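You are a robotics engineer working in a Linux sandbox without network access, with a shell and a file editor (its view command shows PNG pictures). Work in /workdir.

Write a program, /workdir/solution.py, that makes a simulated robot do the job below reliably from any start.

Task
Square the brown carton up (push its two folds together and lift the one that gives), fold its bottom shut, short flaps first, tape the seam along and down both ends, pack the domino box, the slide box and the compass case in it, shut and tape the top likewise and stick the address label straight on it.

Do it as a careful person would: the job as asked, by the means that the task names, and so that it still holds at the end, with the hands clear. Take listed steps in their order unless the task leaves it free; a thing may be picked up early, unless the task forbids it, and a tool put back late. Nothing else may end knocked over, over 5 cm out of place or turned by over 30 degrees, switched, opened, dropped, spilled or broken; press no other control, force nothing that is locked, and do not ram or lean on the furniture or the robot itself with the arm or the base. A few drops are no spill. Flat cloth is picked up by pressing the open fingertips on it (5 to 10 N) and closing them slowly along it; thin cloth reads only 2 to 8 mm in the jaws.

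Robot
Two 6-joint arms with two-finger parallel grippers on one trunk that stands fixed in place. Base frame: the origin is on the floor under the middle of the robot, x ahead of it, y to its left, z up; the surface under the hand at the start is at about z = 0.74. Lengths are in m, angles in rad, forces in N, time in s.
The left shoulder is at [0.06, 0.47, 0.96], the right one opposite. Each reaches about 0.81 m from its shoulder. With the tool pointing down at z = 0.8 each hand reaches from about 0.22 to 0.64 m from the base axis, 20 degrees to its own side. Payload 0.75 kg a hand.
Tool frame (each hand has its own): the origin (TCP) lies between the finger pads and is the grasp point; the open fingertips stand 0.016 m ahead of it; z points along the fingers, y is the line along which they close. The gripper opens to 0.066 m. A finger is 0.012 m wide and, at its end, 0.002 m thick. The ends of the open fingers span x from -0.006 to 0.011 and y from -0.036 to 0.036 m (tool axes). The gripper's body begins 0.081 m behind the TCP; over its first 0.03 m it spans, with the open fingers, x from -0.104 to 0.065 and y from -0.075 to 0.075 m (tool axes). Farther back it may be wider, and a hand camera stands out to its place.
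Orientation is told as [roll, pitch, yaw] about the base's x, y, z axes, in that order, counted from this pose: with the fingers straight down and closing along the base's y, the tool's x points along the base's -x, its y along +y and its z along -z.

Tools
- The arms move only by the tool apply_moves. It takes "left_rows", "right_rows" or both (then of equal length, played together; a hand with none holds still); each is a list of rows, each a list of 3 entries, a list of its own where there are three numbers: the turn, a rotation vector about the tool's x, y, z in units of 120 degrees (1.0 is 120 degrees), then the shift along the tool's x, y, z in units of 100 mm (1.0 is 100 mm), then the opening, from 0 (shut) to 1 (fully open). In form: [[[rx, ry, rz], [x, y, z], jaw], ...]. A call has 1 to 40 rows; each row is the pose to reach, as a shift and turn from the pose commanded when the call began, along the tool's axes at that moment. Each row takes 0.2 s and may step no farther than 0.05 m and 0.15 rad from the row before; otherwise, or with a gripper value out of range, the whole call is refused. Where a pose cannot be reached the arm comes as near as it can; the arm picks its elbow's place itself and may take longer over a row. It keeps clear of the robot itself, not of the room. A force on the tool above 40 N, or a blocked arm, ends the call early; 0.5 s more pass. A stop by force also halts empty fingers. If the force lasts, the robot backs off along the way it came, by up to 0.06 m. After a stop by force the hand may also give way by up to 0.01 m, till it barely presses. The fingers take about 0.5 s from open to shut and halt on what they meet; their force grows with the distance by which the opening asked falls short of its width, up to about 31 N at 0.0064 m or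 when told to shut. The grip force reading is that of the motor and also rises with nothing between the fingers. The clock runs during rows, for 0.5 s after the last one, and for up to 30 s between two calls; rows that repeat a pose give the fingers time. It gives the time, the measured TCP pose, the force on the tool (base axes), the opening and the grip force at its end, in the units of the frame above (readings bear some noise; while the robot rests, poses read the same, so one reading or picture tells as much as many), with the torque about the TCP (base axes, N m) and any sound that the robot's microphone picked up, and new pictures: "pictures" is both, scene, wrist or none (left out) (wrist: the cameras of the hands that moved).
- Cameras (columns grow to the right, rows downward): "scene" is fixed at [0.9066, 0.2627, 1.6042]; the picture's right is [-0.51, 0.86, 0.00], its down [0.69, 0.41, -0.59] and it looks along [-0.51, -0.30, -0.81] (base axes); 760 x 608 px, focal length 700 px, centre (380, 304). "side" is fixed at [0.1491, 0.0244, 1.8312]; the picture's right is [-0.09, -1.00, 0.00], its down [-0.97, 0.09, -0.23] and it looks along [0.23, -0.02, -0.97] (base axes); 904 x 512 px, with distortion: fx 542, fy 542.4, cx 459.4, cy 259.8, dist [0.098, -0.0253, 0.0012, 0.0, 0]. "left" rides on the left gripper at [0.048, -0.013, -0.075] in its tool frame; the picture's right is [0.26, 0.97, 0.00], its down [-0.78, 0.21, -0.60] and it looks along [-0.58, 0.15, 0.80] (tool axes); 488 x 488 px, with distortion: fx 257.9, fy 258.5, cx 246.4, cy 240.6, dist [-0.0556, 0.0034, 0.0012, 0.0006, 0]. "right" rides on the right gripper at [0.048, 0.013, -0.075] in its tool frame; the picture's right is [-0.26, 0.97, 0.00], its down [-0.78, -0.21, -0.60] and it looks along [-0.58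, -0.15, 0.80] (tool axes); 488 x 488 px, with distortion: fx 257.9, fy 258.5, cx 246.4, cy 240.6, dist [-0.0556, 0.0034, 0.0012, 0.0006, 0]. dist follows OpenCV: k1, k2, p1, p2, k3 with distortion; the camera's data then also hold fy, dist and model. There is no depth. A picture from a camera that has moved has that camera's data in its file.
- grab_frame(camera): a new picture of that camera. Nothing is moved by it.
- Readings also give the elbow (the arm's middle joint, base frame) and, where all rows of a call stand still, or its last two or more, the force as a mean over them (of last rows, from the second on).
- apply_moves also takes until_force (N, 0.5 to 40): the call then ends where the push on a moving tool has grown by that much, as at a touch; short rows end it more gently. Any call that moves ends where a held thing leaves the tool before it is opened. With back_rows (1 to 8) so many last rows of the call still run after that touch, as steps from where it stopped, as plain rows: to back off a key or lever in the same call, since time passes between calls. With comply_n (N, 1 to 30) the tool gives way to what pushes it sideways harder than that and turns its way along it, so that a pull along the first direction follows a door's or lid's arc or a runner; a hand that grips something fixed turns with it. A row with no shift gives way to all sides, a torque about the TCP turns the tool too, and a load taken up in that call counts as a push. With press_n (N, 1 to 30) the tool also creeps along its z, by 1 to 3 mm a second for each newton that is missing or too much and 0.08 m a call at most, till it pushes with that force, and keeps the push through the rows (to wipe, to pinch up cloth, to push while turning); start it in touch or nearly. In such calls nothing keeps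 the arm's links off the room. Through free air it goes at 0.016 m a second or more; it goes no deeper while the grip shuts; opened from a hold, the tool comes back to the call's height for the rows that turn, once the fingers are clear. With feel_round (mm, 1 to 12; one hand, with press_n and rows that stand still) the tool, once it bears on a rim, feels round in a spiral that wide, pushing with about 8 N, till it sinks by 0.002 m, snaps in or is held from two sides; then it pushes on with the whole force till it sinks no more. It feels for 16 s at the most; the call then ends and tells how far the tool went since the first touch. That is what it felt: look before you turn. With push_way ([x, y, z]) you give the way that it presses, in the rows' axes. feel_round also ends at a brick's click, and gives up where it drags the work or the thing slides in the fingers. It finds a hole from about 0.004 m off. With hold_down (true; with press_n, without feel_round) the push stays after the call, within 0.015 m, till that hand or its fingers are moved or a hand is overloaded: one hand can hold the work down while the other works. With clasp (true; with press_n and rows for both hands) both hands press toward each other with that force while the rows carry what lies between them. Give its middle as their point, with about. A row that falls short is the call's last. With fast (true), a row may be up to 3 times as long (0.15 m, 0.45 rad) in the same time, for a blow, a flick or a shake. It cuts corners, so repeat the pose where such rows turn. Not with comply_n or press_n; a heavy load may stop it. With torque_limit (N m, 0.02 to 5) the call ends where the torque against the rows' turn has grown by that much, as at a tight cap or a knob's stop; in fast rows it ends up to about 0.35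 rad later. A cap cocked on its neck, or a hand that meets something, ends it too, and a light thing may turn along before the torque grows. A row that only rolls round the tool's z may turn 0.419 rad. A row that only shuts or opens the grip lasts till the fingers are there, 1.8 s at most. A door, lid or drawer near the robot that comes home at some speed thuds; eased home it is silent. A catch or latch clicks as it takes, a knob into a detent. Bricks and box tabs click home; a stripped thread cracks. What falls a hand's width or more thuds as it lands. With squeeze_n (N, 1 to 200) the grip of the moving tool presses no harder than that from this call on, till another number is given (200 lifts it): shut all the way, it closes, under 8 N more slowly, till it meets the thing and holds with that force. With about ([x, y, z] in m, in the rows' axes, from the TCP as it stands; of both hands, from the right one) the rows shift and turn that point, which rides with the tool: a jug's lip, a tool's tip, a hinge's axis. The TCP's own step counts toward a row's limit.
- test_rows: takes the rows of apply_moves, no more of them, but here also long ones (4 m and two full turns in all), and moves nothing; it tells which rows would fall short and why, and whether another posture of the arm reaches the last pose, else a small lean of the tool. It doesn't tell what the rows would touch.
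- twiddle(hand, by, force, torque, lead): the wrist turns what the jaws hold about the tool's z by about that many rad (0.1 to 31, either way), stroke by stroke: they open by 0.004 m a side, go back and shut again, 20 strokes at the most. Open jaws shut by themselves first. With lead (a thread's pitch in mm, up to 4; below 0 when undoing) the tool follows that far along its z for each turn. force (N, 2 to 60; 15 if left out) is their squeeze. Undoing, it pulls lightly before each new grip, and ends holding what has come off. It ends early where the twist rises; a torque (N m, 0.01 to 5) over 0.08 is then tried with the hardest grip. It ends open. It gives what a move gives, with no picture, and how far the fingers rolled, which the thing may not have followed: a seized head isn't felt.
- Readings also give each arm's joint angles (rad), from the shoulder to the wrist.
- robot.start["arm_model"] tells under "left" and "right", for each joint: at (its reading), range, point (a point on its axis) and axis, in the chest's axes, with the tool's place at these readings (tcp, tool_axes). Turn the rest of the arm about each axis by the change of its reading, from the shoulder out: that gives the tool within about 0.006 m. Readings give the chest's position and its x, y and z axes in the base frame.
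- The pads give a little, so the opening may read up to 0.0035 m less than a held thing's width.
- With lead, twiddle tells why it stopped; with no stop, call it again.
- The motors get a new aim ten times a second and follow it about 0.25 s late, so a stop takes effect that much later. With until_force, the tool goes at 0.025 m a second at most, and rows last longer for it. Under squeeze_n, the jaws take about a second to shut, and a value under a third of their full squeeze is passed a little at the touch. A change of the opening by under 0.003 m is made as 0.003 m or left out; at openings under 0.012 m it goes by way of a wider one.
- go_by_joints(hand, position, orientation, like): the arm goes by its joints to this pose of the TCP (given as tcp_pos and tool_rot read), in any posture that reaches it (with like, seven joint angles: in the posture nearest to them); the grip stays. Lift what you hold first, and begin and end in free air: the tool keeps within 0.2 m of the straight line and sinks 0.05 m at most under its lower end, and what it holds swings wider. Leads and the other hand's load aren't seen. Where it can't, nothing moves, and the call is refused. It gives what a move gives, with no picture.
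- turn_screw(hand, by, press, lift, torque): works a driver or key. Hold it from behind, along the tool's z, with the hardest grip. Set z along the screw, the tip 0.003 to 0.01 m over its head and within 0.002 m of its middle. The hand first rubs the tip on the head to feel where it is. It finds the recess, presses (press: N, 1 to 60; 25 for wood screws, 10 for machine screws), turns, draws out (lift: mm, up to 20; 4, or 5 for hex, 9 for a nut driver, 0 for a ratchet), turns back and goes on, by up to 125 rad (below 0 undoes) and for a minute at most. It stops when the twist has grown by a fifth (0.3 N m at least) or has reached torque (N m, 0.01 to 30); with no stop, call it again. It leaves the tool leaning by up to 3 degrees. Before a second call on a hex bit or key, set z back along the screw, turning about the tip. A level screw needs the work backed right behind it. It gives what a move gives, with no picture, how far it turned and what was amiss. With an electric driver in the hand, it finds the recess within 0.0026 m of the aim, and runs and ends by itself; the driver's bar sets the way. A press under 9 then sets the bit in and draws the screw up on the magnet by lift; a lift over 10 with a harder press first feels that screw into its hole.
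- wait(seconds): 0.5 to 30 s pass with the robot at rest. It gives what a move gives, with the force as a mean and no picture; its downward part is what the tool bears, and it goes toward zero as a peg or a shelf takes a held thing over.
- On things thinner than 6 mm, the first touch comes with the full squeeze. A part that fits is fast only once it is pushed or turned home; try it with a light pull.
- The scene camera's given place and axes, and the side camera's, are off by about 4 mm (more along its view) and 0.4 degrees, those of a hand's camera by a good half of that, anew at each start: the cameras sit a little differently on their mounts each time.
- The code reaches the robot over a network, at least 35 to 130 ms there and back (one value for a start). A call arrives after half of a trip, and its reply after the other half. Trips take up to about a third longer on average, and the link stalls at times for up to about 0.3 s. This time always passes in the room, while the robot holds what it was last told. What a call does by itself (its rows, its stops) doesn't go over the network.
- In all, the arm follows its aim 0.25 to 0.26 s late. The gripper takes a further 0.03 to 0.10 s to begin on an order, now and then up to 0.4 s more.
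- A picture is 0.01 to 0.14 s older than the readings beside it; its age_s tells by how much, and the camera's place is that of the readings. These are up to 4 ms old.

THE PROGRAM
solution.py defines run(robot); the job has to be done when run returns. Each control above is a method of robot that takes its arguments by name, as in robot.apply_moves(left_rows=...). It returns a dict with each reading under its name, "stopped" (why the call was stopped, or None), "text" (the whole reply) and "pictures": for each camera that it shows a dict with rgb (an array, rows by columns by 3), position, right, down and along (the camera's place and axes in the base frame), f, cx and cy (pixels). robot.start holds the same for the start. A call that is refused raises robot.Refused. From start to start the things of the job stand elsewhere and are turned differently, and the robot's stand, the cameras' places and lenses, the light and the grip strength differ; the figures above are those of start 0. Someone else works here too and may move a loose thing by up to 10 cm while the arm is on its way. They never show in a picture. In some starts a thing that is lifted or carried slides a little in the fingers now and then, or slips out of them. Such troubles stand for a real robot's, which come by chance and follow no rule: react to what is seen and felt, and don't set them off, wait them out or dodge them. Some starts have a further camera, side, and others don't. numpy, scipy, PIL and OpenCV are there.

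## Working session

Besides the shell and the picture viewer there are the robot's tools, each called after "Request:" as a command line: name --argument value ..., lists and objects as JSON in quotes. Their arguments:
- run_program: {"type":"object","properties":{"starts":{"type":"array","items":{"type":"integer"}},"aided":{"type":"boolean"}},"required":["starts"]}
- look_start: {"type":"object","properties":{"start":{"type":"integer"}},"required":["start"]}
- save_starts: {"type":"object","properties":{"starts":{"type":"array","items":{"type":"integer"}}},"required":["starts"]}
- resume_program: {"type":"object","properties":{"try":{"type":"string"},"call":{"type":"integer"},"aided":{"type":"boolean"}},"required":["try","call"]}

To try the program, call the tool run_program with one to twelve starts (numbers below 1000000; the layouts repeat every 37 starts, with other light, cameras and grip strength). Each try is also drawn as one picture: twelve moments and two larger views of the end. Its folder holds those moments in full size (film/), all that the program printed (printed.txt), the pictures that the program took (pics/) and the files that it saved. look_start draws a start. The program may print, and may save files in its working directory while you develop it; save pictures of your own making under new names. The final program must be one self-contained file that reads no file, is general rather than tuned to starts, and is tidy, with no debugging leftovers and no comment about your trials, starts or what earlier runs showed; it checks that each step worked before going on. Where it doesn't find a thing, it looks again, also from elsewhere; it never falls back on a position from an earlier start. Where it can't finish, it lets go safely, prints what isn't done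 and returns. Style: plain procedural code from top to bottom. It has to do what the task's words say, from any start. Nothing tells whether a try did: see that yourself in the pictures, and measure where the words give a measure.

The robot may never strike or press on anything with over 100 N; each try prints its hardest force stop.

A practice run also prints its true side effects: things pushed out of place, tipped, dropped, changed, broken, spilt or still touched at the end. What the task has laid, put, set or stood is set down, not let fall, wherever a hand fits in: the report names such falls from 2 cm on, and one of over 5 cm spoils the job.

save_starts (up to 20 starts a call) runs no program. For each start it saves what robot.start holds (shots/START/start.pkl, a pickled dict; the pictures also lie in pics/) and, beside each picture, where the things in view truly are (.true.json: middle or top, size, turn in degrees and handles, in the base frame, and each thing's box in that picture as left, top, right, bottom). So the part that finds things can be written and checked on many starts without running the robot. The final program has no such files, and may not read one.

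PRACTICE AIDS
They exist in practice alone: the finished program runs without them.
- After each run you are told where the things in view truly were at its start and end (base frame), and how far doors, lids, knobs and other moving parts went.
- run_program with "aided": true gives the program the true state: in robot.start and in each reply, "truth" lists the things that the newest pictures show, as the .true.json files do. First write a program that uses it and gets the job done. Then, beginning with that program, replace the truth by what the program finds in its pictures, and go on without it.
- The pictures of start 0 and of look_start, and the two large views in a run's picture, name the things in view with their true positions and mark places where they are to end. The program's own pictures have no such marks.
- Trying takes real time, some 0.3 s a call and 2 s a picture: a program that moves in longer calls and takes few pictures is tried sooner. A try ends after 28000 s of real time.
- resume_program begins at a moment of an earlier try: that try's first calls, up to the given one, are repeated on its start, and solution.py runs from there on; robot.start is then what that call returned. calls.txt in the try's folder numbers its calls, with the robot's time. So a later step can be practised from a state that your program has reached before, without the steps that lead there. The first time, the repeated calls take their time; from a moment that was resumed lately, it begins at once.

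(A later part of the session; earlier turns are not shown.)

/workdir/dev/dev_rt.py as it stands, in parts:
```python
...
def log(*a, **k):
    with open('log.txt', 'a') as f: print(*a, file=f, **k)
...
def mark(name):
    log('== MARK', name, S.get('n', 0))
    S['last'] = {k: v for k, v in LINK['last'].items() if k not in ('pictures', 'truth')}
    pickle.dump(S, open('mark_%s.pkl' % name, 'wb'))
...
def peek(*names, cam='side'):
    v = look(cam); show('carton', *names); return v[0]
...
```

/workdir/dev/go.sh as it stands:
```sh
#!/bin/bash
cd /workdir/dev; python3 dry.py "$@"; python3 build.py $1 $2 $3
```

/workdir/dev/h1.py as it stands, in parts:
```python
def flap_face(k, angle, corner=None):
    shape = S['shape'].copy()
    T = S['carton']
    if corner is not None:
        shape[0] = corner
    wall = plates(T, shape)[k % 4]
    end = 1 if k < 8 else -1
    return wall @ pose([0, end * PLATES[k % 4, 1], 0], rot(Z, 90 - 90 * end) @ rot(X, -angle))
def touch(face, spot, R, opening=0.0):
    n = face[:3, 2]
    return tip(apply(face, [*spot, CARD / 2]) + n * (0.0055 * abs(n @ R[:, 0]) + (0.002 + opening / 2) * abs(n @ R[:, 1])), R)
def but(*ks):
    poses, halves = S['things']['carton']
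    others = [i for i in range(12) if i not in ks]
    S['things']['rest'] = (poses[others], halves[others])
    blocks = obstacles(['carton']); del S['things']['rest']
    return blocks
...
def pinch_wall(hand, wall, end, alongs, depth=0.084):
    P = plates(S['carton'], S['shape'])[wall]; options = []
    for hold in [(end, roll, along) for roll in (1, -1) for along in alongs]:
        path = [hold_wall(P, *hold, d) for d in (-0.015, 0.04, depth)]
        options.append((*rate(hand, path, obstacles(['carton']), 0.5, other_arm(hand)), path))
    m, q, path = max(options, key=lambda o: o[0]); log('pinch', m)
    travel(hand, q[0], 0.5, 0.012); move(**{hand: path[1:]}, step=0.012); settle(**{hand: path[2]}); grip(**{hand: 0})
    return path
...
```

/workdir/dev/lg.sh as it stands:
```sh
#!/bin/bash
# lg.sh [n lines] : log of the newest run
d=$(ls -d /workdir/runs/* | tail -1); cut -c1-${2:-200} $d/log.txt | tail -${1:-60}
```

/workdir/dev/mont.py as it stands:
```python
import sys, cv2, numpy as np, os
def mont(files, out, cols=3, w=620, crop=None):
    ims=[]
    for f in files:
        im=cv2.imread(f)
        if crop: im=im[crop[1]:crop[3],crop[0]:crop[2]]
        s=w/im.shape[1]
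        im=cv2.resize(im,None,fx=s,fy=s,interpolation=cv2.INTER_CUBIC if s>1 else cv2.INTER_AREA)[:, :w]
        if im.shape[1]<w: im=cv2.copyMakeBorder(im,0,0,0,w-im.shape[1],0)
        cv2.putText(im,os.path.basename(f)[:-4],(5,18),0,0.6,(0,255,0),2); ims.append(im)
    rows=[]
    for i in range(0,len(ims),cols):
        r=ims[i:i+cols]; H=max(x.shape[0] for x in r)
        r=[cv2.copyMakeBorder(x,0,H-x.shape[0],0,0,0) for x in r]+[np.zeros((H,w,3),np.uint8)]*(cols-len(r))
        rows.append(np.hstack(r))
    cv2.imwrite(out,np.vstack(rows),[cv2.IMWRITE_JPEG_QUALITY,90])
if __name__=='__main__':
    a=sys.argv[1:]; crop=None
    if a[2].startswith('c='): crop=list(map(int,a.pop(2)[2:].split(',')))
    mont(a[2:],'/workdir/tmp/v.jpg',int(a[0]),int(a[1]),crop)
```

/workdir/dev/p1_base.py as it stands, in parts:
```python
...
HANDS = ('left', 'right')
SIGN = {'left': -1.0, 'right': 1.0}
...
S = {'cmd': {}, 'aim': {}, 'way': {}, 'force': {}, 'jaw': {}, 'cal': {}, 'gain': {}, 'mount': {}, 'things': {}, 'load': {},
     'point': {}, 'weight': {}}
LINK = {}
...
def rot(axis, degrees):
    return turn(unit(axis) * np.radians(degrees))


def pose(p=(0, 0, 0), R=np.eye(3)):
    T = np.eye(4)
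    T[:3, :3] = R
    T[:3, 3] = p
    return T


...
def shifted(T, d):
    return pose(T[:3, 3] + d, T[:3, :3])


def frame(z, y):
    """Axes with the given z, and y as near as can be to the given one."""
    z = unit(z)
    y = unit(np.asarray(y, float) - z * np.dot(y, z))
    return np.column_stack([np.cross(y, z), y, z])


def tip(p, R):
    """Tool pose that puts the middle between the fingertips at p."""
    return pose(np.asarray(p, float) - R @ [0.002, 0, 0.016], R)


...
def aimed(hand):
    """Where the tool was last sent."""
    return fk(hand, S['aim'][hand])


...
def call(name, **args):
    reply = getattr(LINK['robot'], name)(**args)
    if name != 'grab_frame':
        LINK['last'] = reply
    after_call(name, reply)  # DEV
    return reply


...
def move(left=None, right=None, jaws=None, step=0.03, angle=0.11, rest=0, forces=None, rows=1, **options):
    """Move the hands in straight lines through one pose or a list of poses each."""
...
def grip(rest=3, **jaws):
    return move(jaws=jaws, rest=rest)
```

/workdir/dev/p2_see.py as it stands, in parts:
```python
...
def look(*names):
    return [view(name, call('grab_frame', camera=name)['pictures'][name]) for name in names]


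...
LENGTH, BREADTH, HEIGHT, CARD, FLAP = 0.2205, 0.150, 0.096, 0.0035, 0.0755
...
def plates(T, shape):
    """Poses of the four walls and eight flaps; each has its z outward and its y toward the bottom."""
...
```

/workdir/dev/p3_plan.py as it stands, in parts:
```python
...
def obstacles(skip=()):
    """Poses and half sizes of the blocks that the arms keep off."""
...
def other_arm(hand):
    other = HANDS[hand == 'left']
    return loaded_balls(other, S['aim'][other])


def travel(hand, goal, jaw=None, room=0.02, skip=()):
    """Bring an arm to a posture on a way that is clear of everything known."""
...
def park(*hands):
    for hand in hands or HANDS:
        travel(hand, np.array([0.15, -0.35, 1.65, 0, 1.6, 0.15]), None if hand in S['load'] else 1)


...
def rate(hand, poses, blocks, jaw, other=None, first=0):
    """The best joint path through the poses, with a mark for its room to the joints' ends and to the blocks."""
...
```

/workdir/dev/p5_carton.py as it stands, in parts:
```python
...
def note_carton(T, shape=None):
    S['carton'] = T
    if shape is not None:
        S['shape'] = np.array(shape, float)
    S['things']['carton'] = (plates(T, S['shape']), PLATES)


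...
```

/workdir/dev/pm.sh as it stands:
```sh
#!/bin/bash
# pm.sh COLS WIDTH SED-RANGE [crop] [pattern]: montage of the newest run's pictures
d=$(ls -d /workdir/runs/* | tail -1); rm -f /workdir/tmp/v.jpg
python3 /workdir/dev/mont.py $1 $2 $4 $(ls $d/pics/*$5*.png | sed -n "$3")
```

```bash
cd /workdir/dev; ./lg.sh 42 130; ./pm.sh 4 340 '3,10p' c=300,110,640,330 side
```

```text
     C [0.288, 0.014, 0.864] yaw -89.0 tilt 90 corner 87 87 bottom -0,108,-2,0 top 0,-0,?,0
     C [0.288, 0.014, 0.864] yaw -89.0 tilt 90 corner 87 87 bottom -0,113,-2,0 top 0,-0,?,0
     C [0.288, 0.014, 0.864] yaw -89.0 tilt 90 corner 87 87 bottom -0,69,-2,0 top 0,-0,?,0
     C [0.288, 0.013, 0.864] yaw -89.0 tilt 90 corner 87 87 bottom -0,119,-2,0 top 1,-0,?,0
     C [0.288, 0.013, 0.864] yaw -89.0 tilt 90 corner 87 87 bottom -0,70,-2,0 top 1,-0,?,0
right 0.28 [ 0.      0.6428 -0.766 ] [ 0.866  -0.383  -0.3214] [ 35.  28.  69.  37.  62. 144.]
right 0.28 [ 0.      0.8192 -0.5736] [ 0.866  -0.2868 -0.4096] [ 31.  25.  81.  60.  55. 124.]
right 0.28 [ 0.      0.8192 -0.5736] [ 1. -0.  0.] [31. 25. 81. 60. 55. 94.]
#178 t=302 | r [ 0.443 -0.059 0.994] e[ 5 -1 10] r[ 0.8 -0.8 -0.6] F[6 2 5] w0.0
     C [0.286, 0.013, 0.864] yaw -90.0 tilt 90 corner 88 88 bottom -0,70,1,0 top 1,?,-0,0
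#180 t=304 | r [ 0.434 -0.06 0.994] e[ 6 -2 10] r[ 1. -0.9 -0.9] F[6 4 5] w0.0
     C [0.283, 0.011, 0.864] yaw -91.0 tilt 90 corner 89 89 bottom -0,70,5,0 top 3,?,-1,0
#182 t=305 | r [ 0.427 -0.061 0.993] e[10 -4 11] r[ 1. -1. -1.2] F[7 4 6] w0.0
     C [0.28, 0.011, 0.864] yaw -92.0 tilt 90 corner 90 90 bottom -0,71,7,0 top 4,?,-1,0
#184 t=306 | r [ 0.419 -0.061 0.993] e[11 -4 14] r[ 1.3 -1.2 -1.5] F[8 3 7] w0.0
     C [0.278, 0.01, 0.864] yaw -93.0 tilt 90 corner 91 91 bottom -0,71,10,0 top 5,?,-2,0
#186 t=308 | r [ 0.407 -0.061 0.991] e[14 -3 21] r[ 2.1 -1.8 -1.9] F[ 8 4 10] w0.0
     C [0.275, 0.009, 0.864] yaw -94.0 tilt 90 corner 92 92 bottom -0,71,16,0 top 7,?,-2,0
```

View /workdir/tmp/v.jpg

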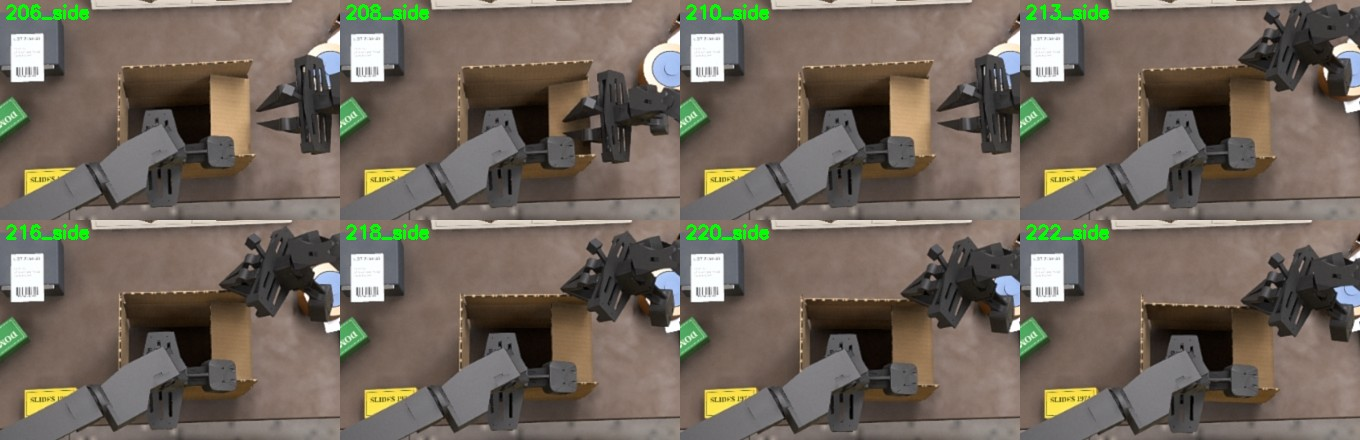

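```bash
cd /workdir/dev; cat > x14.py <<'E'
def experiment(robot):
    LINK['quiet'] = True
    k = 5; out = flap_face(k, 0); options = []
    sh = S['shape'].copy(); sh[2] = 1.0; note_carton(S['carton'], sh)
    for roll in (1, -1):
        for lean in (12, 20):
            R = frame(out[:3, :3] @ rot(X, lean) @ -Y, roll * out[:3, 2])
            path = [touch(flap_face(k, a), (0, 0.04), R) for a in (30, 60, 90, 110, 130, 145)]
            options.append((*rate('right', path, but(k, k % 4), 0, other_arm('right')), path))
    log([o[0] for o in options]); m, q, path = max(options, key=lambda o: o[0])
    travel('right', q[0], 0, 0.012)
    for secs in (1, 10, 30, 60):
        LINK['quiet'] = False
        move(right=path[1:], step=0.01); peek(); LINK['quiet'] = True
        for _ in range(max(1, secs // 30)): call('wait', seconds=min(30, secs))
        peek()
        move(right=path[-2::-1], step=0.01); log(secs); peek()
    for _ in range(3):
        call('wait', seconds=30); peek()
    move(jaws={'right': 0}); mark('one')
E
./go.sh x14.py 030 one v| grep -v '^#' | cut -c1-200
```

```text
[np.float64(-0.12235153859580748), np.float64(0.016473218728992947), np.float64(-0.12606163320523817), np.float64(0.02759697714961036)]
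1
10
30
60
dry ok, t=218
resume 030_start9 call 166
```

Request:
resume_program --try "030_start9" --call 166 --aided true

```text
start 9: the program ran to its end; ended at 484 s after 33 calls; force stops 0; side effects: lot carton is still touched; picture: runs/032_start9/film.png
truly, at the start (base frame, m): brown carton middle [0.45, 0.067, 0.742], turned -90.0 degrees; domino box middle [0.402, 0.382, 0.758], turned 126.0 degrees; brown carton inside top [0.408, 0.067, 0.818], turned -90.0 degrees; slide box middle [0.284, 0.271, 0.758], turned -89.0 degrees; compass case middle [0.492, -0.448, 0.755], turned -164.0 degrees; address label middle [0.526, 0.308, 0.815], turned -90.0 degrees; brown carton back bottom flap middle [0.364, -0.082, 0.751], turned to 0.0 degrees (shut 90.0, open 0.0); label feeder middle [0.561, 0.307, 0.777], turned -90.0 degrees; brown carton back wall middle [0.45, -0.082, 0.751], turned to 178.0 degrees (shut 90.0, open 0.0); brown carton front bottom flap middle [0.364, 0.067, 0.742], turned to 0.0 degrees (shut 90.0, open 0.0); brown carton back top flap middle [0.536, -0.082, 0.751], turned to 0.0 degrees (shut 90.0, open 0.0); brown carton left bottom flap middle [0.368, 0.103, 0.748], turned to 0.0 degrees (shut 90.0, open 0.0); blue tape gun middle [0.454, -0.304, 0.769], turned 10.0 degrees; brown carton left wall middle [0.45, 0.103, 0.748], turned to 2.0 degrees (shut 90.0, open 0.0); brown carton front top flap middle [0.536, 0.067, 0.742], turned to 0.0 degrees (shut 90.0, open 0.0); brown carton left top flap middle [0.532, 0.103, 0.748], turned to 0.0 degrees (shut 90.0, open 0.0)
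truly, at the end (base frame, m): brown carton middle [0.283, 0.011, 0.864], turned -91.0 degrees; domino box middle [0.402, 0.382, 0.758], turned 126.0 degrees; brown carton inside top [0.359, 0.01, 0.906], turned -91.0 degrees; slide box middle [0.284, 0.271, 0.758], turned -89.0 degrees; compass case middle [0.492, -0.448, 0.755], turned -164.0 degrees; address label middle [0.526, 0.308, 0.815], turned -90.0 degrees; brown carton right bottom flap middle [0.36, -0.069, 0.918], turned to 75.7 degrees (shut 90.0, open 0.0); brown carton front bottom flap middle [0.283, 0.011, 0.95], turned to -0.1 degrees (shut 90.0, open 0.0); brown carton left bottom flap middle [0.361, 0.118, 0.946], turned to 0.0 degrees (shut 90.0, open 0.0); brown carton right wall middle [0.358, -0.106, 0.864], turned to 87.1 degrees (shut 90.0, open 0.0); brown carton left wall middle [0.361, 0.118, 0.864], turned to 87.1 degrees (shut 90.0, open 0.0); brown carton back bottom flap middle [0.437, 0.001, 0.95], turned to -1.4 degrees (shut 90.0, open 0.0); brown carton front top flap middle [0.284, 0.011, 0.778], turned to 2.2 degrees (shut 90.0, open 0.0); brown carton back wall middle [0.436, 0.001, 0.864], turned to 92.9 degrees (shut 90.0, open 0.0); brown carton left top flap middle [0.361, 0.118, 0.782], turned to 0.0 degrees (shut 90.0, open 0.0); brown carton back top flap middle [0.436, 0.001, 0.778], turned to 0.4 degrees (shut 90.0, open 0.0)
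truly, parts that move: brown carton back bottom flap turns from 90 (shut) to 0 (open) degrees: 0 at the start, -1.5 to 0 on the way, -1.4 at the end; brown carton back wall turns from 90 (shut) to 0 (open) degrees: 178 at the start, 92.6 to 178 on the way, 92.9 at the end; brown carton front bottom flap turns from 90 (shut) to 0 (open) degrees: 0 at the start, -0.1 to 0 on the way, -0.1 at the end; brown carton back top flap turns from 90 (shut) to 0 (open) degrees: 0 at the start, 0 to 0.6 on the way, 0.4 at the end; brown carton left bottom flap turns from 90 (shut) to 0 (open) degrees: 0 at the start, 0 to 0 on the way, 0 at the end; brown carton left wall turns from 90 (shut) to 0 (open) degrees: 2 at the start, 2 to 87.4 on the way, 87.1 at the end; brown carton front top flap turns from 90 (shut) to 0 (open) degrees: 0 at the start, 0 to 2.6 on the way, 2.2 at the end; brown carton left top flap turns from 90 (shut) to 0 (open) degrees: 0 at the start, 0 to 0 on the way, 0 at the end
```

```bash
cd /workdir/dev; ./lg.sh 42 130
```

```text
[np.float64(-0.12235153859580748), np.float64(0.016473218728992947), np.float64(-0.12606163320523817), np.float64(0.02759697714961
#168 t=266 | r [ 0.356 -0.071 0.901] e[-1 7 8] r[ 1.2 -0.5 -0. ] F[4 6 4] w0.0
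     C [0.287, 0.013, 0.864] yaw -89.0 tilt 90 corner 87 87 bottom -0,124,-2,0 top 1,-0,1,?
     C [0.287, 0.013, 0.864] yaw -89.0 tilt 90 corner 87 87 bottom -0,124,-2,0 top 2,-0,1,?
1
     C [0.287, 0.013, 0.864] yaw -89.0 tilt 90 corner 87 87 bottom -0,70,-2,0 top 1,-0,?,0
#174 t=274 | r [ 0.355 -0.071 0.9 ] e[-2 7 6] r[ 0.8 -0.3 0.2] F[3 6 3] w0.0
     C [0.285, 0.012, 0.864] yaw -90.0 tilt 90 corner 87 87 bottom -0,124,-2,0 top 2,-0,1,?
     C [0.285, 0.012, 0.864] yaw -90.0 tilt 90 corner 87 87 bottom -0,124,-2,0 top 2,-0,1,?
10
     C [0.285, 0.012, 0.864] yaw -90.0 tilt 90 corner 87 87 bottom -0,77,-2,0 top 2,-0,?,0
#180 t=290 | r [ 0.357 -0.071 0.9 ] e[-1 7 7] r[ 0.9 -0.6 0.2] F[3 6 3] w0.0
     C [0.284, 0.011, 0.864] yaw -90.0 tilt 90 corner 87 87 bottom -0,122,-2,0 top 2,-0,0,?
     C [0.283, 0.011, 0.864] yaw -91.0 tilt 90 corner 87 87 bottom -0,123,-2,0 top 2,-0,0,?
30
     C [0.284, 0.011, 0.864] yaw -91.0 tilt 90 corner 87 87 bottom -0,85,-2,0 top 2,-0,?,0
#186 t=327 | r [ 0.357 -0.072 0.901] e[-1 6 7] r[ 1. -0.6 -0. ] F[3 8 3] w0.0
     C [0.282, 0.01, 0.864] yaw -91.0 tilt 90 corner 87 87 bottom -0,121,-2,0 top 3,-0,0,?
     C [0.282, 0.01, 0.864] yaw -91.0 tilt 90 corner 87 87 bottom -0,121,-2,0 top 3,-0,0,?
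60
     C [0.282, 0.01, 0.864] yaw -91.0 tilt 90 corner 87 87 bottom -0,76,-2,0 top 2,-0,?,0
     C [0.282, 0.01, 0.864] yaw -91.0 tilt 90 corner 87 87 bottom -0,76,-1,0 top 2,-0,?,0
     C [0.283, 0.011, 0.864] yaw -91.0 tilt 90 corner 87 87 bottom -0,76,-1,0 top 2,-0,?,0
     C [0.283, 0.011, 0.864] yaw -91.0 tilt 90 corner 87 87 bottom -0,76,-1,0 top 2,-0,?,0
== MARK one 199
```

```bash
cd /workdir/dev; cat >> h1.py <<'E'
def deck():
    """Frame on the middle of the carton's upper opening: x away from the robot, y to the left, z up."""
    T = S['carton']; y = T[:3, 0] * np.sign(T[1, 0])
    return pose(T[:3, 3] + (HEIGHT / 2 + CARD / 2) * Z, frame(Z, y))
def flap_of(way):
    P = plates(S['carton'], S['shape'])
    return (4 if S['carton'][2, 2] > 0 else 8) + int(np.argmax(P[:4, :3, 2] @ way))
def set_flap(k, angle):
    sh = S['shape'].copy(); sh[k - 3] = np.radians(angle); note_carton(S['carton'], sh)
def straddle(psi, lean=55, radius=0.042, y=0.062, jaw=1.0, alpha=None):
    """left hand, deck frame"""
    a = np.radians(psi); span = 0.066 * jaw
    outer = np.array([BREADTH / 2 + CARD / 2 - radius * np.sin(a) + 0.006 * np.cos(a), 0, radius * np.cos(a) + 0.005 * np.sin(a) - 0.002])
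    L = np.radians(lean); z = np.array([0, -np.sin(L), -np.cos(L)]); up = np.array([0, -np.cos(L), np.sin(L)])
    al = np.arcsin(outer[2] / 0.066 / np.sin(L)) if alpha is None else np.radians(alpha)
    yy = X * np.cos(al) + up * np.sin(al)
    outer[1] = y + 0.066 * yy[1]
    return outer - span / 2 * yy, z, yy
E
cat > x15.py <<'E'
def experiment(robot):
    LINK['quiet'] = True
    move(right=shifted(aimed('right'), 0.05 * Z - 0.03 * Y)); grip(left=0.5); move(left=shifted(aimed('left'), 0.1 * Z)); park('left')
    D = deck(); near = flap_of(-D[:3, 0]); far = flap_of(D[:3, 0]); A = flap_of(-D[:3, 1]); B = flap_of(D[:3, 1])
    set_flap(A, 76); peek()
    P = plates(S['carton'], S['shape'])
    pinch_wall('right', near % 4, 1, [-0.07 * np.sign(P[near % 4][1, 0])]); peek()
    out = flap_face(B, 0); options = []
    for roll in (1, -1):
        R = frame(out[:3, :3] @ rot(X, 40) @ -Y, roll * out[:3, 0])
        path = [touch(flap_face(B, a), (0, 0.05), R, 0.02) for a in (-25, 0, 20, 45, 70, 90, 110, 120)]
        options.append((*rate('left', path[:5], but(B, B % 4), 0.3, other_arm('left')), path))
    m, q, path = max(options, key=lambda o: o[0]); log(m)
    travel('left', q[0], 0.3, 0.012)
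    move(left=path[1:], step=0.006); peek(); call('wait', seconds=10)
    move(left=path[-2:1:-1] + [shifted(path[1], 0.02 * Z)], step=0.012); peek(); set_flap(B, 60)
    options = []
    for roll in (1, -1):
        def at(*a, **k):
            p, z, y = straddle(*a, **k); return D @ tip(p, frame(z, roll * y))
        first = shifted(at(0), 0.02 * D[:3, 0])
        path = [shifted(first, 0.06 * Z), first] + [at(p) for p in (0, 15, 30, 45, 60, 75, 90)]
        options.append((*rate('left', path, obstacles(['carton']), 1, other_arm('left')), path, roll))
    log([o[0] for o in options]); m, q, path, roll = max(options, key=lambda o: o[0])
    travel('left', q[0], 1, 0.008); peek()
    LINK['quiet'] = False
    for a, b in ((1, 2), (2, 4), (4, 6), (6, 9)):
        move(left=path[a:b], step=0.006); peek()
    look('scene')
    move(left=[at(90, alpha=-10), at(90, alpha=-10, jaw=0)], jaws={'left': [1, 1, 1, 0.8, 0.6, 0.4, 0.2, 0]}, rows=4, forces={'left': -8 * Z}); peek()
    set_flap(far, 90); set_flap(A, 90); set_flap(B, 90); S['roll'] = roll
    move(jaws={'left': 0}); mark('far')
E
./go.sh x15.py 032 one v| cut -c1-150 | tail -22
```

```text
pinch 0.4564312716919008
#205 t=11 | r [ 0.28 -0.051 1.015] e[ 1 2 -4] r[-0.3 0. -0. ] F[0 0 0] w33.0 
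#206 t=13 | r [ 0.278 -0.055 0.912] e[-1 -2 -8] r[-0.9 0.4 0. ] F[0 0 0] w33.0 
#207 t=14 | r [ 0.281 -0.051 0.925] e[ 0 1 -3] r[-0.3 0.1 0. ] F[0 0 0] w33.0 
#208 t=15 | r [ 0.278 -0.055 0.927] e[-1 -1 4] r[ 0.4 -0.3 0. ] F[0 0 0] w33.0 
#209 t=15 | r [ 0.279 -0.055 0.907] e[-1 -2 -8] r[-0.9 0.4 0. ] F[0 0 0] w33.0 
#210 t=17 | r [ 0.279 -0.055 0.907] e[-1 -2 -8] r[-0.9 0.4 0. ] F[0 0 0] w0.0 
0.4301305913294726
#212 t=21 | l [0.355 0.163 0.957] e[-2 0 -7] r[ 0.5 0.9 -0.1] F[0 0 0] w19.8 
#213 t=26 | l [0.355 0.09 0.895] e[-1 2 -8] r[0.7 0.8 0.1] F[0 0 0] w19.8 
#215 t=36 
#216 t=39 | l [0.355 0.143 0.995] e[-2 2 3] r[-0.1 -0.2 0.1] F[0 0 0] w19.8 
[np.float64(0.4593708139734544), np.float64(0.4379422252488211)]
#218 t=41 | l [0.437 0.073 1. ] e[ 2 -1 -4] r[ 0.1 0.3 -0. ] F[0 0 0] w66.0 
#220 t=44 | l [0.435 0.075 0.935] e[-1 2 -9] r[0.5 0.9 0.2] F[0 0 0] w66.0 
#222 t=45 | l [0.403 0.074 0.949] e[-2 0 4] r[-0.3 -0.4 -0. ] F[0 0 0] w66.0 
#224 t=47 | l [0.378 0.077 0.944] e[-2 0 4] r[-0.3 -0.2 0.1] F[0 0 0] w66.0 
#226 t=49 | l [0.357 0.088 0.93 ] e[-1 1 4] r[-0.2 -0.2 0.2] F[0 0 0] w66.0 
#229 t=51 | l [0.39 0.097 0.911] e[ -2 3 -16] r[ 1.6 1.2 -0.2] F[0 0 0] w0.0 
#231 t=52 | l [0.39 0.097 0.911] e[ -2 3 -16] r[ 1.6 1.2 -0.2] F[0 0 0] w0.0 
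dry ok, t=52
resume 032_start9 call 199
```

Request:
resume_program --try "032_start9" --call 199 --aided true

```text
start 9: the program ran to its end; ended at 538 s after 30 calls; force stops 0; side effects: lot carton is still touched; lot carton back bottom is still touched; lot carton front bottom is still touched; lot carton right bottom is still touched; picture: runs/033_start9/film.png
truly, at the start (base frame, m): brown carton middle [0.45, 0.067, 0.742], turned -90.0 degrees; domino box middle [0.402, 0.382, 0.758], turned 126.0 degrees; brown carton inside top [0.408, 0.067, 0.818], turned -90.0 degrees; slide box middle [0.284, 0.271, 0.758], turned -89.0 degrees; compass case middle [0.492, -0.448, 0.755], turned -164.0 degrees; address label middle [0.526, 0.308, 0.815], turned -90.0 degrees; brown carton back bottom flap middle [0.364, -0.082, 0.751], turned to 0.0 degrees (shut 90.0, open 0.0); label feeder middle [0.561, 0.307, 0.777], turned -90.0 degrees; brown carton back wall middle [0.45, -0.082, 0.751], turned to 178.0 degrees (shut 90.0, open 0.0); brown carton front bottom flap middle [0.364, 0.067, 0.742], turned to 0.0 degrees (shut 90.0, open 0.0); brown carton back top flap middle [0.536, -0.082, 0.751], turned to 0.0 degrees (shut 90.0, open 0.0); brown carton left bottom flap middle [0.368, 0.103, 0.748], turned to 0.0 degrees (shut 90.0, open 0.0); blue tape gun middle [0.454, -0.304, 0.769], turned 10.0 degrees; brown carton left wall middle [0.45, 0.103, 0.748], turned to 2.0 degrees (shut 90.0, open 0.0); brown carton front top flap middle [0.536, 0.067, 0.742], turned to 0.0 degrees (shut 90.0, open 0.0); brown carton left top flap middle [0.532, 0.103, 0.748], turned to 0.0 degrees (shut 90.0, open 0.0)
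truly, at the end (base frame, m): brown carton middle [0.261, 0.016, 0.864], turned -83.0 degrees; domino box middle [0.402, 0.382, 0.758], turned 126.0 degrees; brown carton inside top [0.337, 0.026, 0.906], turned -83.0 degrees; slide box middle [0.284, 0.271, 0.758], turned -89.0 degrees; compass case middle [0.492, -0.448, 0.755], turned -164.0 degrees; address label middle [0.526, 0.308, 0.815], turned -90.0 degrees; brown carton front bottom flap middle [0.26, 0.016, 0.95], turned to -0.5 degrees (shut 90.0, open 0.0); brown carton back bottom flap middle [0.418, 0.029, 0.95], turned to -6.0 degrees (shut 90.0, open 0.0); brown carton right bottom flap middle [0.348, -0.051, 0.911], turned to 85.3 degrees (shut 90.0, open 0.0); brown carton left bottom flap middle [0.326, 0.095, 0.912], turned to 83.9 degrees (shut 90.0, open 0.0); brown carton back wall middle [0.414, 0.029, 0.864], turned to 92.7 degrees (shut 90.0, open 0.0); brown carton right wall middle [0.352, -0.089, 0.864], turned to 87.3 degrees (shut 90.0, open 0.0); brown carton left wall middle [0.323, 0.133, 0.864], turned to 87.3 degrees (shut 90.0, open 0.0); brown carton front top flap middle [0.264, 0.016, 0.778], turned to 5.4 degrees (shut 90.0, open 0.0); brown carton right top flap middle [0.352, -0.089, 0.781], turned to -0.0 degrees (shut 90.0, open 0.0); brown carton back top flap middle [0.413, 0.029, 0.778], turned to 1.9 degrees (shut 90.0, open 0.0)
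truly, parts that move: brown carton back bottom flap turns from 90 (shut) to 0 (open) degrees: 0 at the start, -6 to 8.8 on the way, -6 at the end; brown carton back wall turns from 90 (shut) to 0 (open) degrees: 178 at the start, 92.2 to 178 on the way, 92.7 at the end; brown carton front bottom flap turns from 90 (shut) to 0 (open) degrees: 0 at the start, -0.5 to 0 on the way, -0.5 at the end; brown carton back top flap turns from 90 (shut) to 0 (open) degrees: 0 at the start, 0 to 1.9 on the way, 1.9 at the end; brown carton left bottom flap turns from 90 (shut) to 0 (open) degrees: 0 at the start, 0 to 127.1 on the way, 83.9 at the end; brown carton left wall turns from 90 (shut) to 0 (open) degrees: 2 at the start, 2 to 87.8 on the way, 87.3 at the end; brown carton front top flap turns from 90 (shut) to 0 (open) degrees: 0 at the start, -0.6 to 7.3 on the way, 5.4 at the end; brown carton left top flap turns from 90 (shut) to 0 (open) degrees: 0 at the start, 0 to 0 on the way, 0 at the end
```

```bash
cd /workdir/dev; ./lg.sh 42 130; ./pm.sh 4 340 '3,10p' c=300,110,640,330 side
```

```text
     C [0.283, 0.011, 0.864] yaw -91.0 tilt 90 corner 87 87 bottom -0,76,-1,0 top 2,-0,0,?
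pinch 0.4564312716919008
     C [0.284, 0.01, 0.864] yaw -92.0 tilt 90 corner 87 87 bottom -0,85,-1,0 top 1,-0,1,?
0.4301305913294726
     C [0.289, 0.008, 0.864] yaw -93.0 tilt 90 corner 87 87 bottom -0,85,-1,123 top -1,-0,?,0
     C [0.288, 0.008, 0.864] yaw -93.0 tilt 90 corner 87 87 bottom -0,85,-1,101 top -0,-0,?,0
[np.float64(0.4593708139734544), np.float64(0.4379422252488211)]
     C [0.288, 0.008, 0.864] yaw -93.0 tilt 90 corner 87 87 bottom -0,85,-1,101 top -0,-0,1,?
#218 t=529 | l [0.436 0.075 0.944] e[0 1 0] r[ 0.5 -0.2 -0.4] F[0 0 2] w65.7
     C [0.288, 0.008, 0.864] yaw -93.0 tilt 90 corner 87 87 bottom -0,85,-1,101 top -0,-0,?,0
#220 t=531 | l [0.416 0.083 0.947] e[12 9 3] r[ 0. -0.1 2. ] F[ 8 -1 0] w65.7
     C [0.283, 0.01, 0.864] yaw -91.0 tilt 89 corner 88 88 bottom -0,85,4,91 top 1,-0,?,0
#222 t=532 | l [0.396 0.086 0.948] e[16 9 8] r[-0.7 -0.6 2.4] F[ 8 -2 3] w65.9
     C [0.277, 0.011, 0.864] yaw -89.0 tilt 90 corner 88 88 bottom -0,85,9,82 top 3,-0,?,0
#224 t=534 | l [0.378 0.095 0.94 ] e[20 8 14] r[-1.2 -2. 2.6] F[ 9 -3 4] w65.9
     C [0.266, 0.014, 0.864] yaw -85.0 tilt 90 corner 88 88 bottom -0,85,5,77 top 7,-0,?,0
#227 t=537 | l [0.403 0.103 0.93 ] e[12 9 3] r[-0.3 -0.9 1.3] F[-3 7 15] w2.5
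     C [0.26, 0.016, 0.864] yaw -83.0 tilt 90 corner 87 87 bottom -0,85,-6,84 top 6,-0,2,?
#229 t=538 | l [0.404 0.103 0.93 ] e[12 9 3] r[-0.3 -0.9 1.3] F[-2 7 15] w2.5
== MARK far 229
```

View /workdir/tmp/v.jpg

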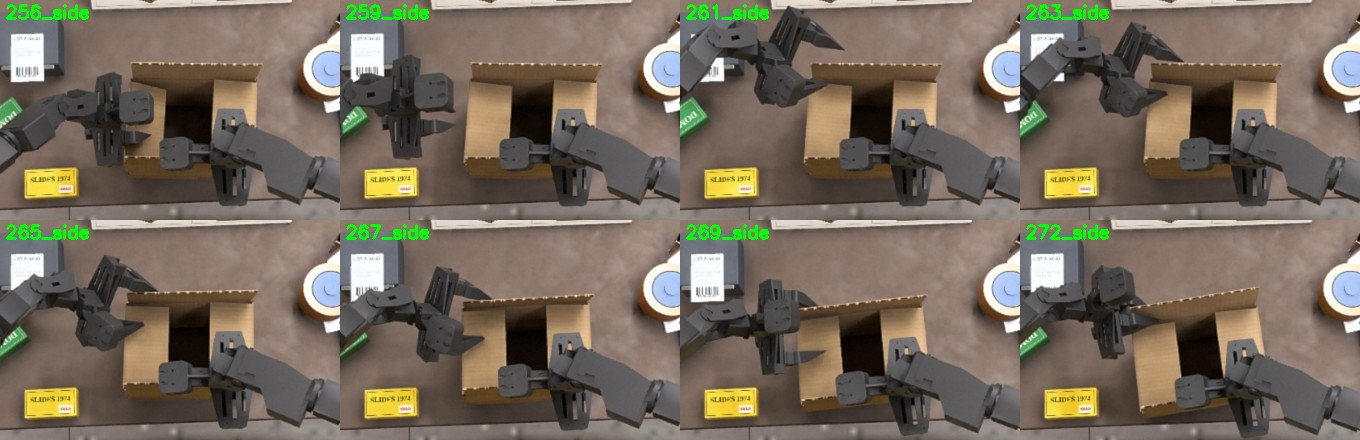

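```bash
cd /workdir/dev; cat >> h1.py <<'E'
def own_side(hand):
    return deck() @ pose(R=rot(Z, 90 + 90 * SIGN[hand]))
def fork(hand, roll, psi, rho, lean=50, y=0.07, back=0.0):
    R = frame(rot(X, -lean) @ -Z, roll * X)
    return own_side(hand) @ pose([BREADTH / 2 + CARD / 2, 0, -CARD / 2], rot(Y, -psi)) @ tip(np.array([0, y, rho]) - back * R[:, 2], R)
def plan_fork(hand):
    options = []
    for roll in (1, -1):
        path = [fork(hand, roll, 0, 0.055), fork(hand, roll, 0, -0.003)] + [fork(hand, roll, p, r, l) for p, r, l in ((15, -0.003, 50), (30, 0.005, 52), (45, 0.02, 60), (60, 0.04, 72))]
        path += [fork(hand, roll, 55, 0.045, 72, back=0.06)]
        options.append((*rate(hand, path, obstacles(['carton']), 0.5), path))
    log([o[0] for o in options])
    return max(options, key=lambda o: o[0])[1:]
E
cat > x16.py <<'E'
def experiment(robot):
    LINK['quiet'] = True
    D = deck(); near = flap_of(-D[:3, 0]); far = flap_of(D[:3, 0]); A = flap_of(-D[:3, 1]); B = flap_of(D[:3, 1])
    set_flap(A, 76)
    qr, pr = plan_fork('right')
    move(right=shifted(aimed('right'), 0.05 * Z - 0.05 * Y)); grip(left=0.5); move(left=shifted(aimed('left'), 0.1 * Z)); park('left')
    travel('right', qr[0], 0.5, 0.008); move(right=pr[1], step=0.01); peek(); grip(right=0); peek()
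    out = flap_face(B, 0); options = []
    for roll in (1, -1):
        R = frame(out[:3, :3] @ rot(X, 40) @ -Y, roll * out[:3, 0])
        path = [touch(flap_face(B, a), (0, 0.05), R, 0.02) for a in (-25, 0, 20, 45, 70, 90, 110, 120)]
        options.append((*rate('left', path[:5], but(B, B % 4), 0.3, other_arm('left')), path))
    m, q, path = max(options, key=lambda o: o[0]); log(m)
    travel('left', q[0], 0.3, 0.012)
    move(left=path[1:], step=0.006); peek(); call('wait', seconds=10)
    move(left=path[-2:1:-1] + [shifted(path[1], 0.02 * Z)], step=0.012); peek(); set_flap(B, 70)
    ql, pl = plan_fork('left')
    travel('left', ql[0], 0.5, 0.008); move(left=pl[1], step=0.01); peek(); grip(left=0.07, right=0.07); peek()
    move(jaws={'left': 0.07}); mark('forked')
    LINK['quiet'] = False
    for k in range(2, 6):
        move(pl[k], pr[k], step=0.006, angle=0.05); peek()
    look('scene'); call('wait', seconds=20); peek()
    move(pl[6], pr[6], jaws={'left': 0.15, 'right': 0.15}, step=0.006); peek(); look('scene')
    move(jaws={'left': 0.15}); mark('half')
E
./go.sh x16.py 032 one v| cut -c1-150 | grep -v '^#'
```

```text
[np.float64(0.43567275570030556), np.float64(0.461935749906663)]
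0.4301305913294726
[np.float64(0.2614581432641571), np.float64(0.3939179688350203)]
dry ok, t=77
resume 032_start9 call 199
```

Request:
resume_program --try "032_start9" --call 199 --aided true

```text
start 9: the program ran to its end; ended at 571 s after 38 calls; force stops 0; side effects: lot carton back bottom is still touched; lot carton front bottom is still touched; picture: runs/034_start9/film.png
truly, at the start (base frame, m): brown carton middle [0.45, 0.067, 0.742], turned -90.0 degrees; domino box middle [0.402, 0.382, 0.758], turned 126.0 degrees; brown carton inside top [0.408, 0.067, 0.818], turned -90.0 degrees; slide box middle [0.284, 0.271, 0.758], turned -89.0 degrees; compass case middle [0.492, -0.448, 0.755], turned -164.0 degrees; address label middle [0.526, 0.308, 0.815], turned -90.0 degrees; brown carton back bottom flap middle [0.364, -0.082, 0.751], turned to 0.0 degrees (shut 90.0, open 0.0); label feeder middle [0.561, 0.307, 0.777], turned -90.0 degrees; brown carton back wall middle [0.45, -0.082, 0.751], turned to 178.0 degrees (shut 90.0, open 0.0); brown carton front bottom flap middle [0.364, 0.067, 0.742], turned to 0.0 degrees (shut 90.0, open 0.0); brown carton back top flap middle [0.536, -0.082, 0.751], turned to 0.0 degrees (shut 90.0, open 0.0); brown carton left bottom flap middle [0.368, 0.103, 0.748], turned to 0.0 degrees (shut 90.0, open 0.0); blue tape gun middle [0.454, -0.304, 0.769], turned 10.0 degrees; brown carton left wall middle [0.45, 0.103, 0.748], turned to 2.0 degrees (shut 90.0, open 0.0); brown carton front top flap middle [0.536, 0.067, 0.742], turned to 0.0 degrees (shut 90.0, open 0.0); brown carton left top flap middle [0.532, 0.103, 0.748], turned to 0.0 degrees (shut 90.0, open 0.0)
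truly, at the end (base frame, m): brown carton middle [0.278, -0.028, 0.872], turned -69.0 degrees; domino box middle [0.402, 0.382, 0.758], turned 126.0 degrees; brown carton inside top [0.345, 0.0, 0.92], turned -69.0 degrees; slide box middle [0.284, 0.271, 0.758], turned -89.0 degrees; compass case middle [0.492, -0.448, 0.755], turned -164.0 degrees; address label middle [0.526, 0.308, 0.815], turned -90.0 degrees; brown carton right bottom flap middle [0.368, -0.066, 0.927], turned to 88.5 degrees (shut 90.0, open 0.0); brown carton left bottom flap middle [0.319, 0.073, 0.918], turned to 88.5 degrees (shut 90.0, open 0.0); brown carton right wall middle [0.388, -0.102, 0.884], turned to 92.5 degrees (shut 90.0, open 0.0); brown carton front bottom flap middle [0.289, -0.019, 0.953], turned to 33.4 degrees (shut 90.0, open 0.0); brown carton left wall middle [0.308, 0.107, 0.871], turned to 92.5 degrees (shut 90.0, open 0.0); brown carton back bottom flap middle [0.394, 0.029, 0.964], turned to 26.1 degrees (shut 90.0, open 0.0); brown carton back wall middle [0.418, 0.033, 0.884], turned to 87.5 degrees (shut 90.0, open 0.0); brown carton right top flap middle [0.396, -0.104, 0.802], turned to -0.0 degrees (shut 90.0, open 0.0); brown carton left top flap middle [0.316, 0.104, 0.789], turned to 0.0 degrees (shut 90.0, open 0.0); brown carton front top flap middle [0.285, -0.031, 0.786], turned to -0.8 degrees (shut 90.0, open 0.0)
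truly, parts that move: brown carton back bottom flap turns from 90 (shut) to 0 (open) degrees: 0 at the start, -1.4 to 40.5 on the way, 26.1 at the end; brown carton back wall turns from 90 (shut) to 0 (open) degrees: 178 at the start, 87.5 to 178 on the way, 87.5 at the end; brown carton front bottom flap turns from 90 (shut) to 0 (open) degrees: 0 at the start, -0.1 to 40.9 on the way, 33.4 at the end; brown carton back top flap turns from 90 (shut) to 0 (open) degrees: 0 at the start, -0.4 to 0.7 on the way, 0.6 at the end; brown carton left bottom flap turns from 90 (shut) to 0 (open) degrees: 0 at the start, 0 to 125.3 on the way, 88.5 at the end; brown carton left wall turns from 90 (shut) to 0 (open) degrees: 2 at the start, 2 to 92.5 on the way, 92.5 at the end; brown carton front top flap turns from 90 (shut) to 0 (open) degrees: 0 at the start, -1.3 to 2.2 on the way, -0.8 at the end; brown carton left top flap turns from 90 (shut) to 0 (open) degrees: 0 at the start, 0 to 0 on the way, 0 at the end
```

```bash
cd /workdir/dev; ./lg.sh 42 170; ./pm.sh 4 340 '2p;5,12p' c=280,110,660,330 side
```

```text
[np.float64(0.43567275570030556), np.float64(0.461935749906663)]
     C [0.284, 0.011, 0.864] yaw -91.0 tilt 90 corner 88 88 bottom -0,94,-1,0 top 1,?,0,0
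     C [0.283, 0.011, 0.864] yaw -91.0 tilt 90 corner 87 87 bottom -0,90,-1,0 top 1,?,0,0
0.4301305913294726
     C [0.286, 0.009, 0.864] yaw -92.0 tilt 90 corner 87 87 bottom -0,90,-1,121 top 0,?,1,0
     C [0.286, 0.009, 0.864] yaw -92.0 tilt 90 corner 87 87 bottom -0,90,-1,91 top 0,?,1,0
[np.float64(0.2614581432641571), np.float64(0.3939179688350203)]
     C [0.286, 0.009, 0.864] yaw -92.0 tilt 90 corner 87 87 bottom -0,90,-1,93 top 0,?,1,0
     C [0.285, 0.01, 0.864] yaw -90.0 tilt 90 corner 87 87 bottom -0,90,-0,95 top 2,?,-0,0
== MARK forked 220
#221 t=537 | l [0.434 0.1 0.918] e[2 3 0] r[0.1 0.4 0.7] F[ 4 -1 -1] w5.9 | r [ 0.283 -0.069 0.919] e[3 0 1] r[ 0.2 -0.5 -0.1] F[-2 -2 2] w5.3
     C [0.285, 0.009, 0.864] yaw -90.0 tilt 90 corner 87 87 bottom 6,91,7,98 top 0,?,-0,0
#223 t=539 | l [0.43 0.102 0.921] e[ 3 5 -2] r[-0.3 1.8 1.6] F[ 4 1 -2] w6.7 | r [ 0.289 -0.073 0.92 ] e[ 4 -3 -4] r[-0.3 -1.7 0.2] F[-2 -5 -1] w6.5
     C [0.286, 0.006, 0.864] yaw -88.0 tilt 90 corner 87 87 bottom 20,92,18,97 top -0,?,-0,0
#225 t=541 | l [0.423 0.105 0.926] e[ 8 6 -5] r[1.6 6.8 3.1] F[0 1 0] w6.1 | r [ 0.294 -0.071 0.924] e[-4 -1 -6] r[-1.8 -7.2 2.9] F[1 0 0] w4.6 STOP stopped in row 5 (rig
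#226 t=542
#227 t=543 | l [0.423 0.105 0.925] e[ 0 0 -1] r[0. 0.4 0.3] F[ 0 1 -1] w6.1
     C [0.286, 0.002, 0.865] yaw -85.0 tilt 90 corner 88 88 bottom 29,88,25,88 top -1,?,0,0
#229 t=546 | l [0.412 0.112 0.932] e[16 13 -2] r[-0.6 2.8 3.1] F[5 3 3] w7.2 | r [ 0.305 -0.068 0.935] e[-11 4 2] r[ 0.6 -3.8 2.8] F[-2 0 8] w6.7
     C [0.282, 0.009, 0.866] yaw -85.0 tilt 90 corner 87 87 bottom 40,98,39,89 top -1,?,0,0
#232 t=567
     C [0.282, 0.009, 0.865] yaw -85.0 tilt 90 corner 87 87 bottom 41,96,40,89 top -1,?,0,0
#234 t=570 | l [0.36 0.138 0.951] e[-19 -18 1] r[-0.3 1.2 -3.3] F[ 2 -15 -3] w11.8 | r [ 0.317 -0.115 0.952] e[-16 14 2] r[ 0.6 -2.3 3. ] F[ 4 15 -3] w12.2
     C [0.278, -0.028, 0.872] yaw -69.0 tilt 85 corner 92 92 bottom 34,88,26,88 top -1,?,1,0
#237 t=571 | l [0.36 0.138 0.951] e[-19 -18 1] r[-0.3 1.2 -3.3] F[ 2 -14 -3] w11.8
== MARK half 237
```

View /workdir/tmp/v.jpg

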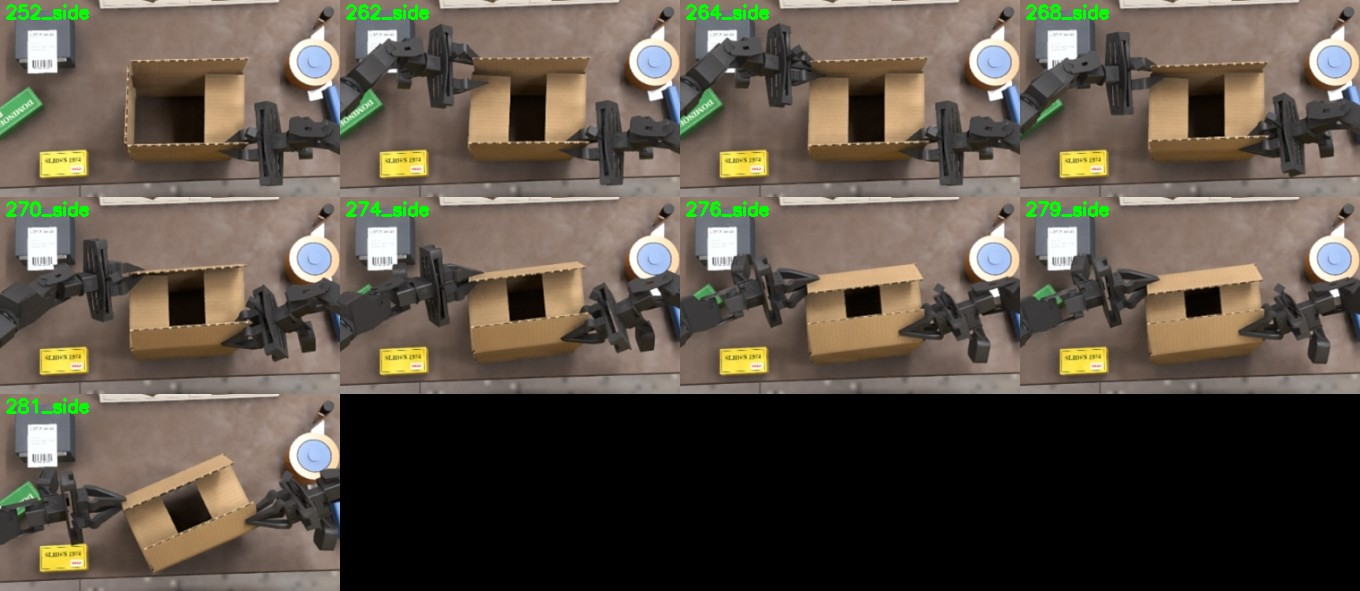

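```bash
cd /workdir/dev; grep -o 'STOP.*' ../runs/034_start9/log.txt; cat >> h1.py <<'E'
def sweep(hand, roll, psi, y=0.02, rho=0.056, lean=48):
    """closed fingertips on the outside of the hand's own long flap"""
    a = np.radians(psi); R = rot(Z, -np.interp(psi, [0, 50], [15, 0])) @ frame(rot(X, -lean) @ -Z, roll * X)
    p = [BREADTH / 2 + CARD / 2 - rho * np.sin(a) + 0.005 * np.cos(a), y, rho * np.cos(a) + 0.006 * np.sin(a) - CARD / 2]
    return own_side(hand) @ tip(p, R)
def best(hand, paths, blocks, jaw, other=None):
    options = [(*rate(hand, p, blocks, jaw, other), p) for p in paths]
    log(hand, [round(float(o[0]), 2) for o in options])
    return max(options, key=lambda o: o[0])[1:]
E
cat > x17.py <<'E'
def experiment(robot):
    LINK['quiet'] = True
    D = deck(); near = flap_of(-D[:3, 0]); far = flap_of(D[:3, 0]); A = flap_of(-D[:3, 1]); B = flap_of(D[:3, 1])
    set_flap(A, 76)
    f = lambda roll, psi, rho=-0.002, **k: fork('right', roll, psi, rho, 40, 0.078, **k)
    qr, pr = best('right', [[f(r, 0, 0.06), f(r, 0), f(r, 18), f(r, 36), f(r, 54), f(r, 20), f(r, 20, back=0.1)] for r in (1, -1)], obstacles(['carton']), 0.5)
    move(right=shifted(aimed('right'), 0.05 * Z - 0.05 * Y)); grip(left=0.5); move(left=shifted(aimed('left'), 0.1 * Z)); park('left')
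    travel('right', qr[0], 0.4, 0.008); move(right=pr[1], step=0.01); peek(); grip(right=0); peek()
    out = flap_face(B, 0); side = np.sign(out[:3, 0] @ D[:3, 0])
    q, path = best('left', [[touch(flap_face(B, a), (0.02 * side, 0.05), frame(out[:3, :3] @ rot(X, 48) @ -Y, roll * out[:3, 0])) for a in (-25, 0, 20, 45, 70, 90, 108)] for roll in (1, -1)], but(B, B % 4), 0, other_arm('left'))
    travel('left', q[0], 0, 0.012)
    move(left=path[1:], step=0.006); peek()
    LINK['quiet'] = False
    move(right=pr[2:5], step=0.006, angle=0.05); peek()
    set_flap(A, 90); set_flap(B, 90); set_flap(near, 50)
    move(left=shifted(aimed('left'), 0.06 * Z + 0.06 * Y), step=0.012); peek()
    q, path = best('left', [[sweep('left', r, a) for a in (-22, 0, 20, 40, 60, 75, 90)] for r in (1, -1)], but(far, far % 4), 0, other_arm('left'))
    travel('left', q[0], 0, 0.008)
    move(left=path[1:4], step=0.006); peek()
    move(left=path[4:], step=0.006); move(forces={'left': -10 * Z}, rows=3); peek(); set_flap(far, 90)
    move(right=pr[5], step=0.006, angle=0.05); grip(right=0.35); peek(); move(right=pr[6], step=0.01); peek(); set_flap(near, 25)
    q, path = best('right', [[sweep('right', r, a) for a in (0, 20, 40, 60, 75, 90)] for r in (1, -1)], but(near, near % 4), 0, other_arm('right'))
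    travel('right', q[0], 0, 0.008)
    move(right=path[1:], step=0.006); move(forces={'right': -10 * Z}, rows=3); peek(); set_flap(near, 90); look('scene')
    move(jaws={'left': 0}); mark('shut')
    call('wait', seconds=30)
    move(*(shifted(aimed(h), 0.07 * Z - 0.03 * SIGN[h] * Y) for h in HANDS), forces={h: 0 * Z for h in HANDS}, step=0.01); peek()
    move(jaws={'left': 0}); mark('loose')
E
./go.sh x17.py 032 one v| cut -c1-150 | grep -v '^#'
```

```text
STOP stopped in row 5 (right hand): the held thing left the tool; the commanded pose is now the measured one
right [0.44, 0.45]
left [0.13, 0.06]
left [-0.05, -0.06]
right [0.17, 0.2]
dry ok, t=91
resume 032_start9 call 199
```

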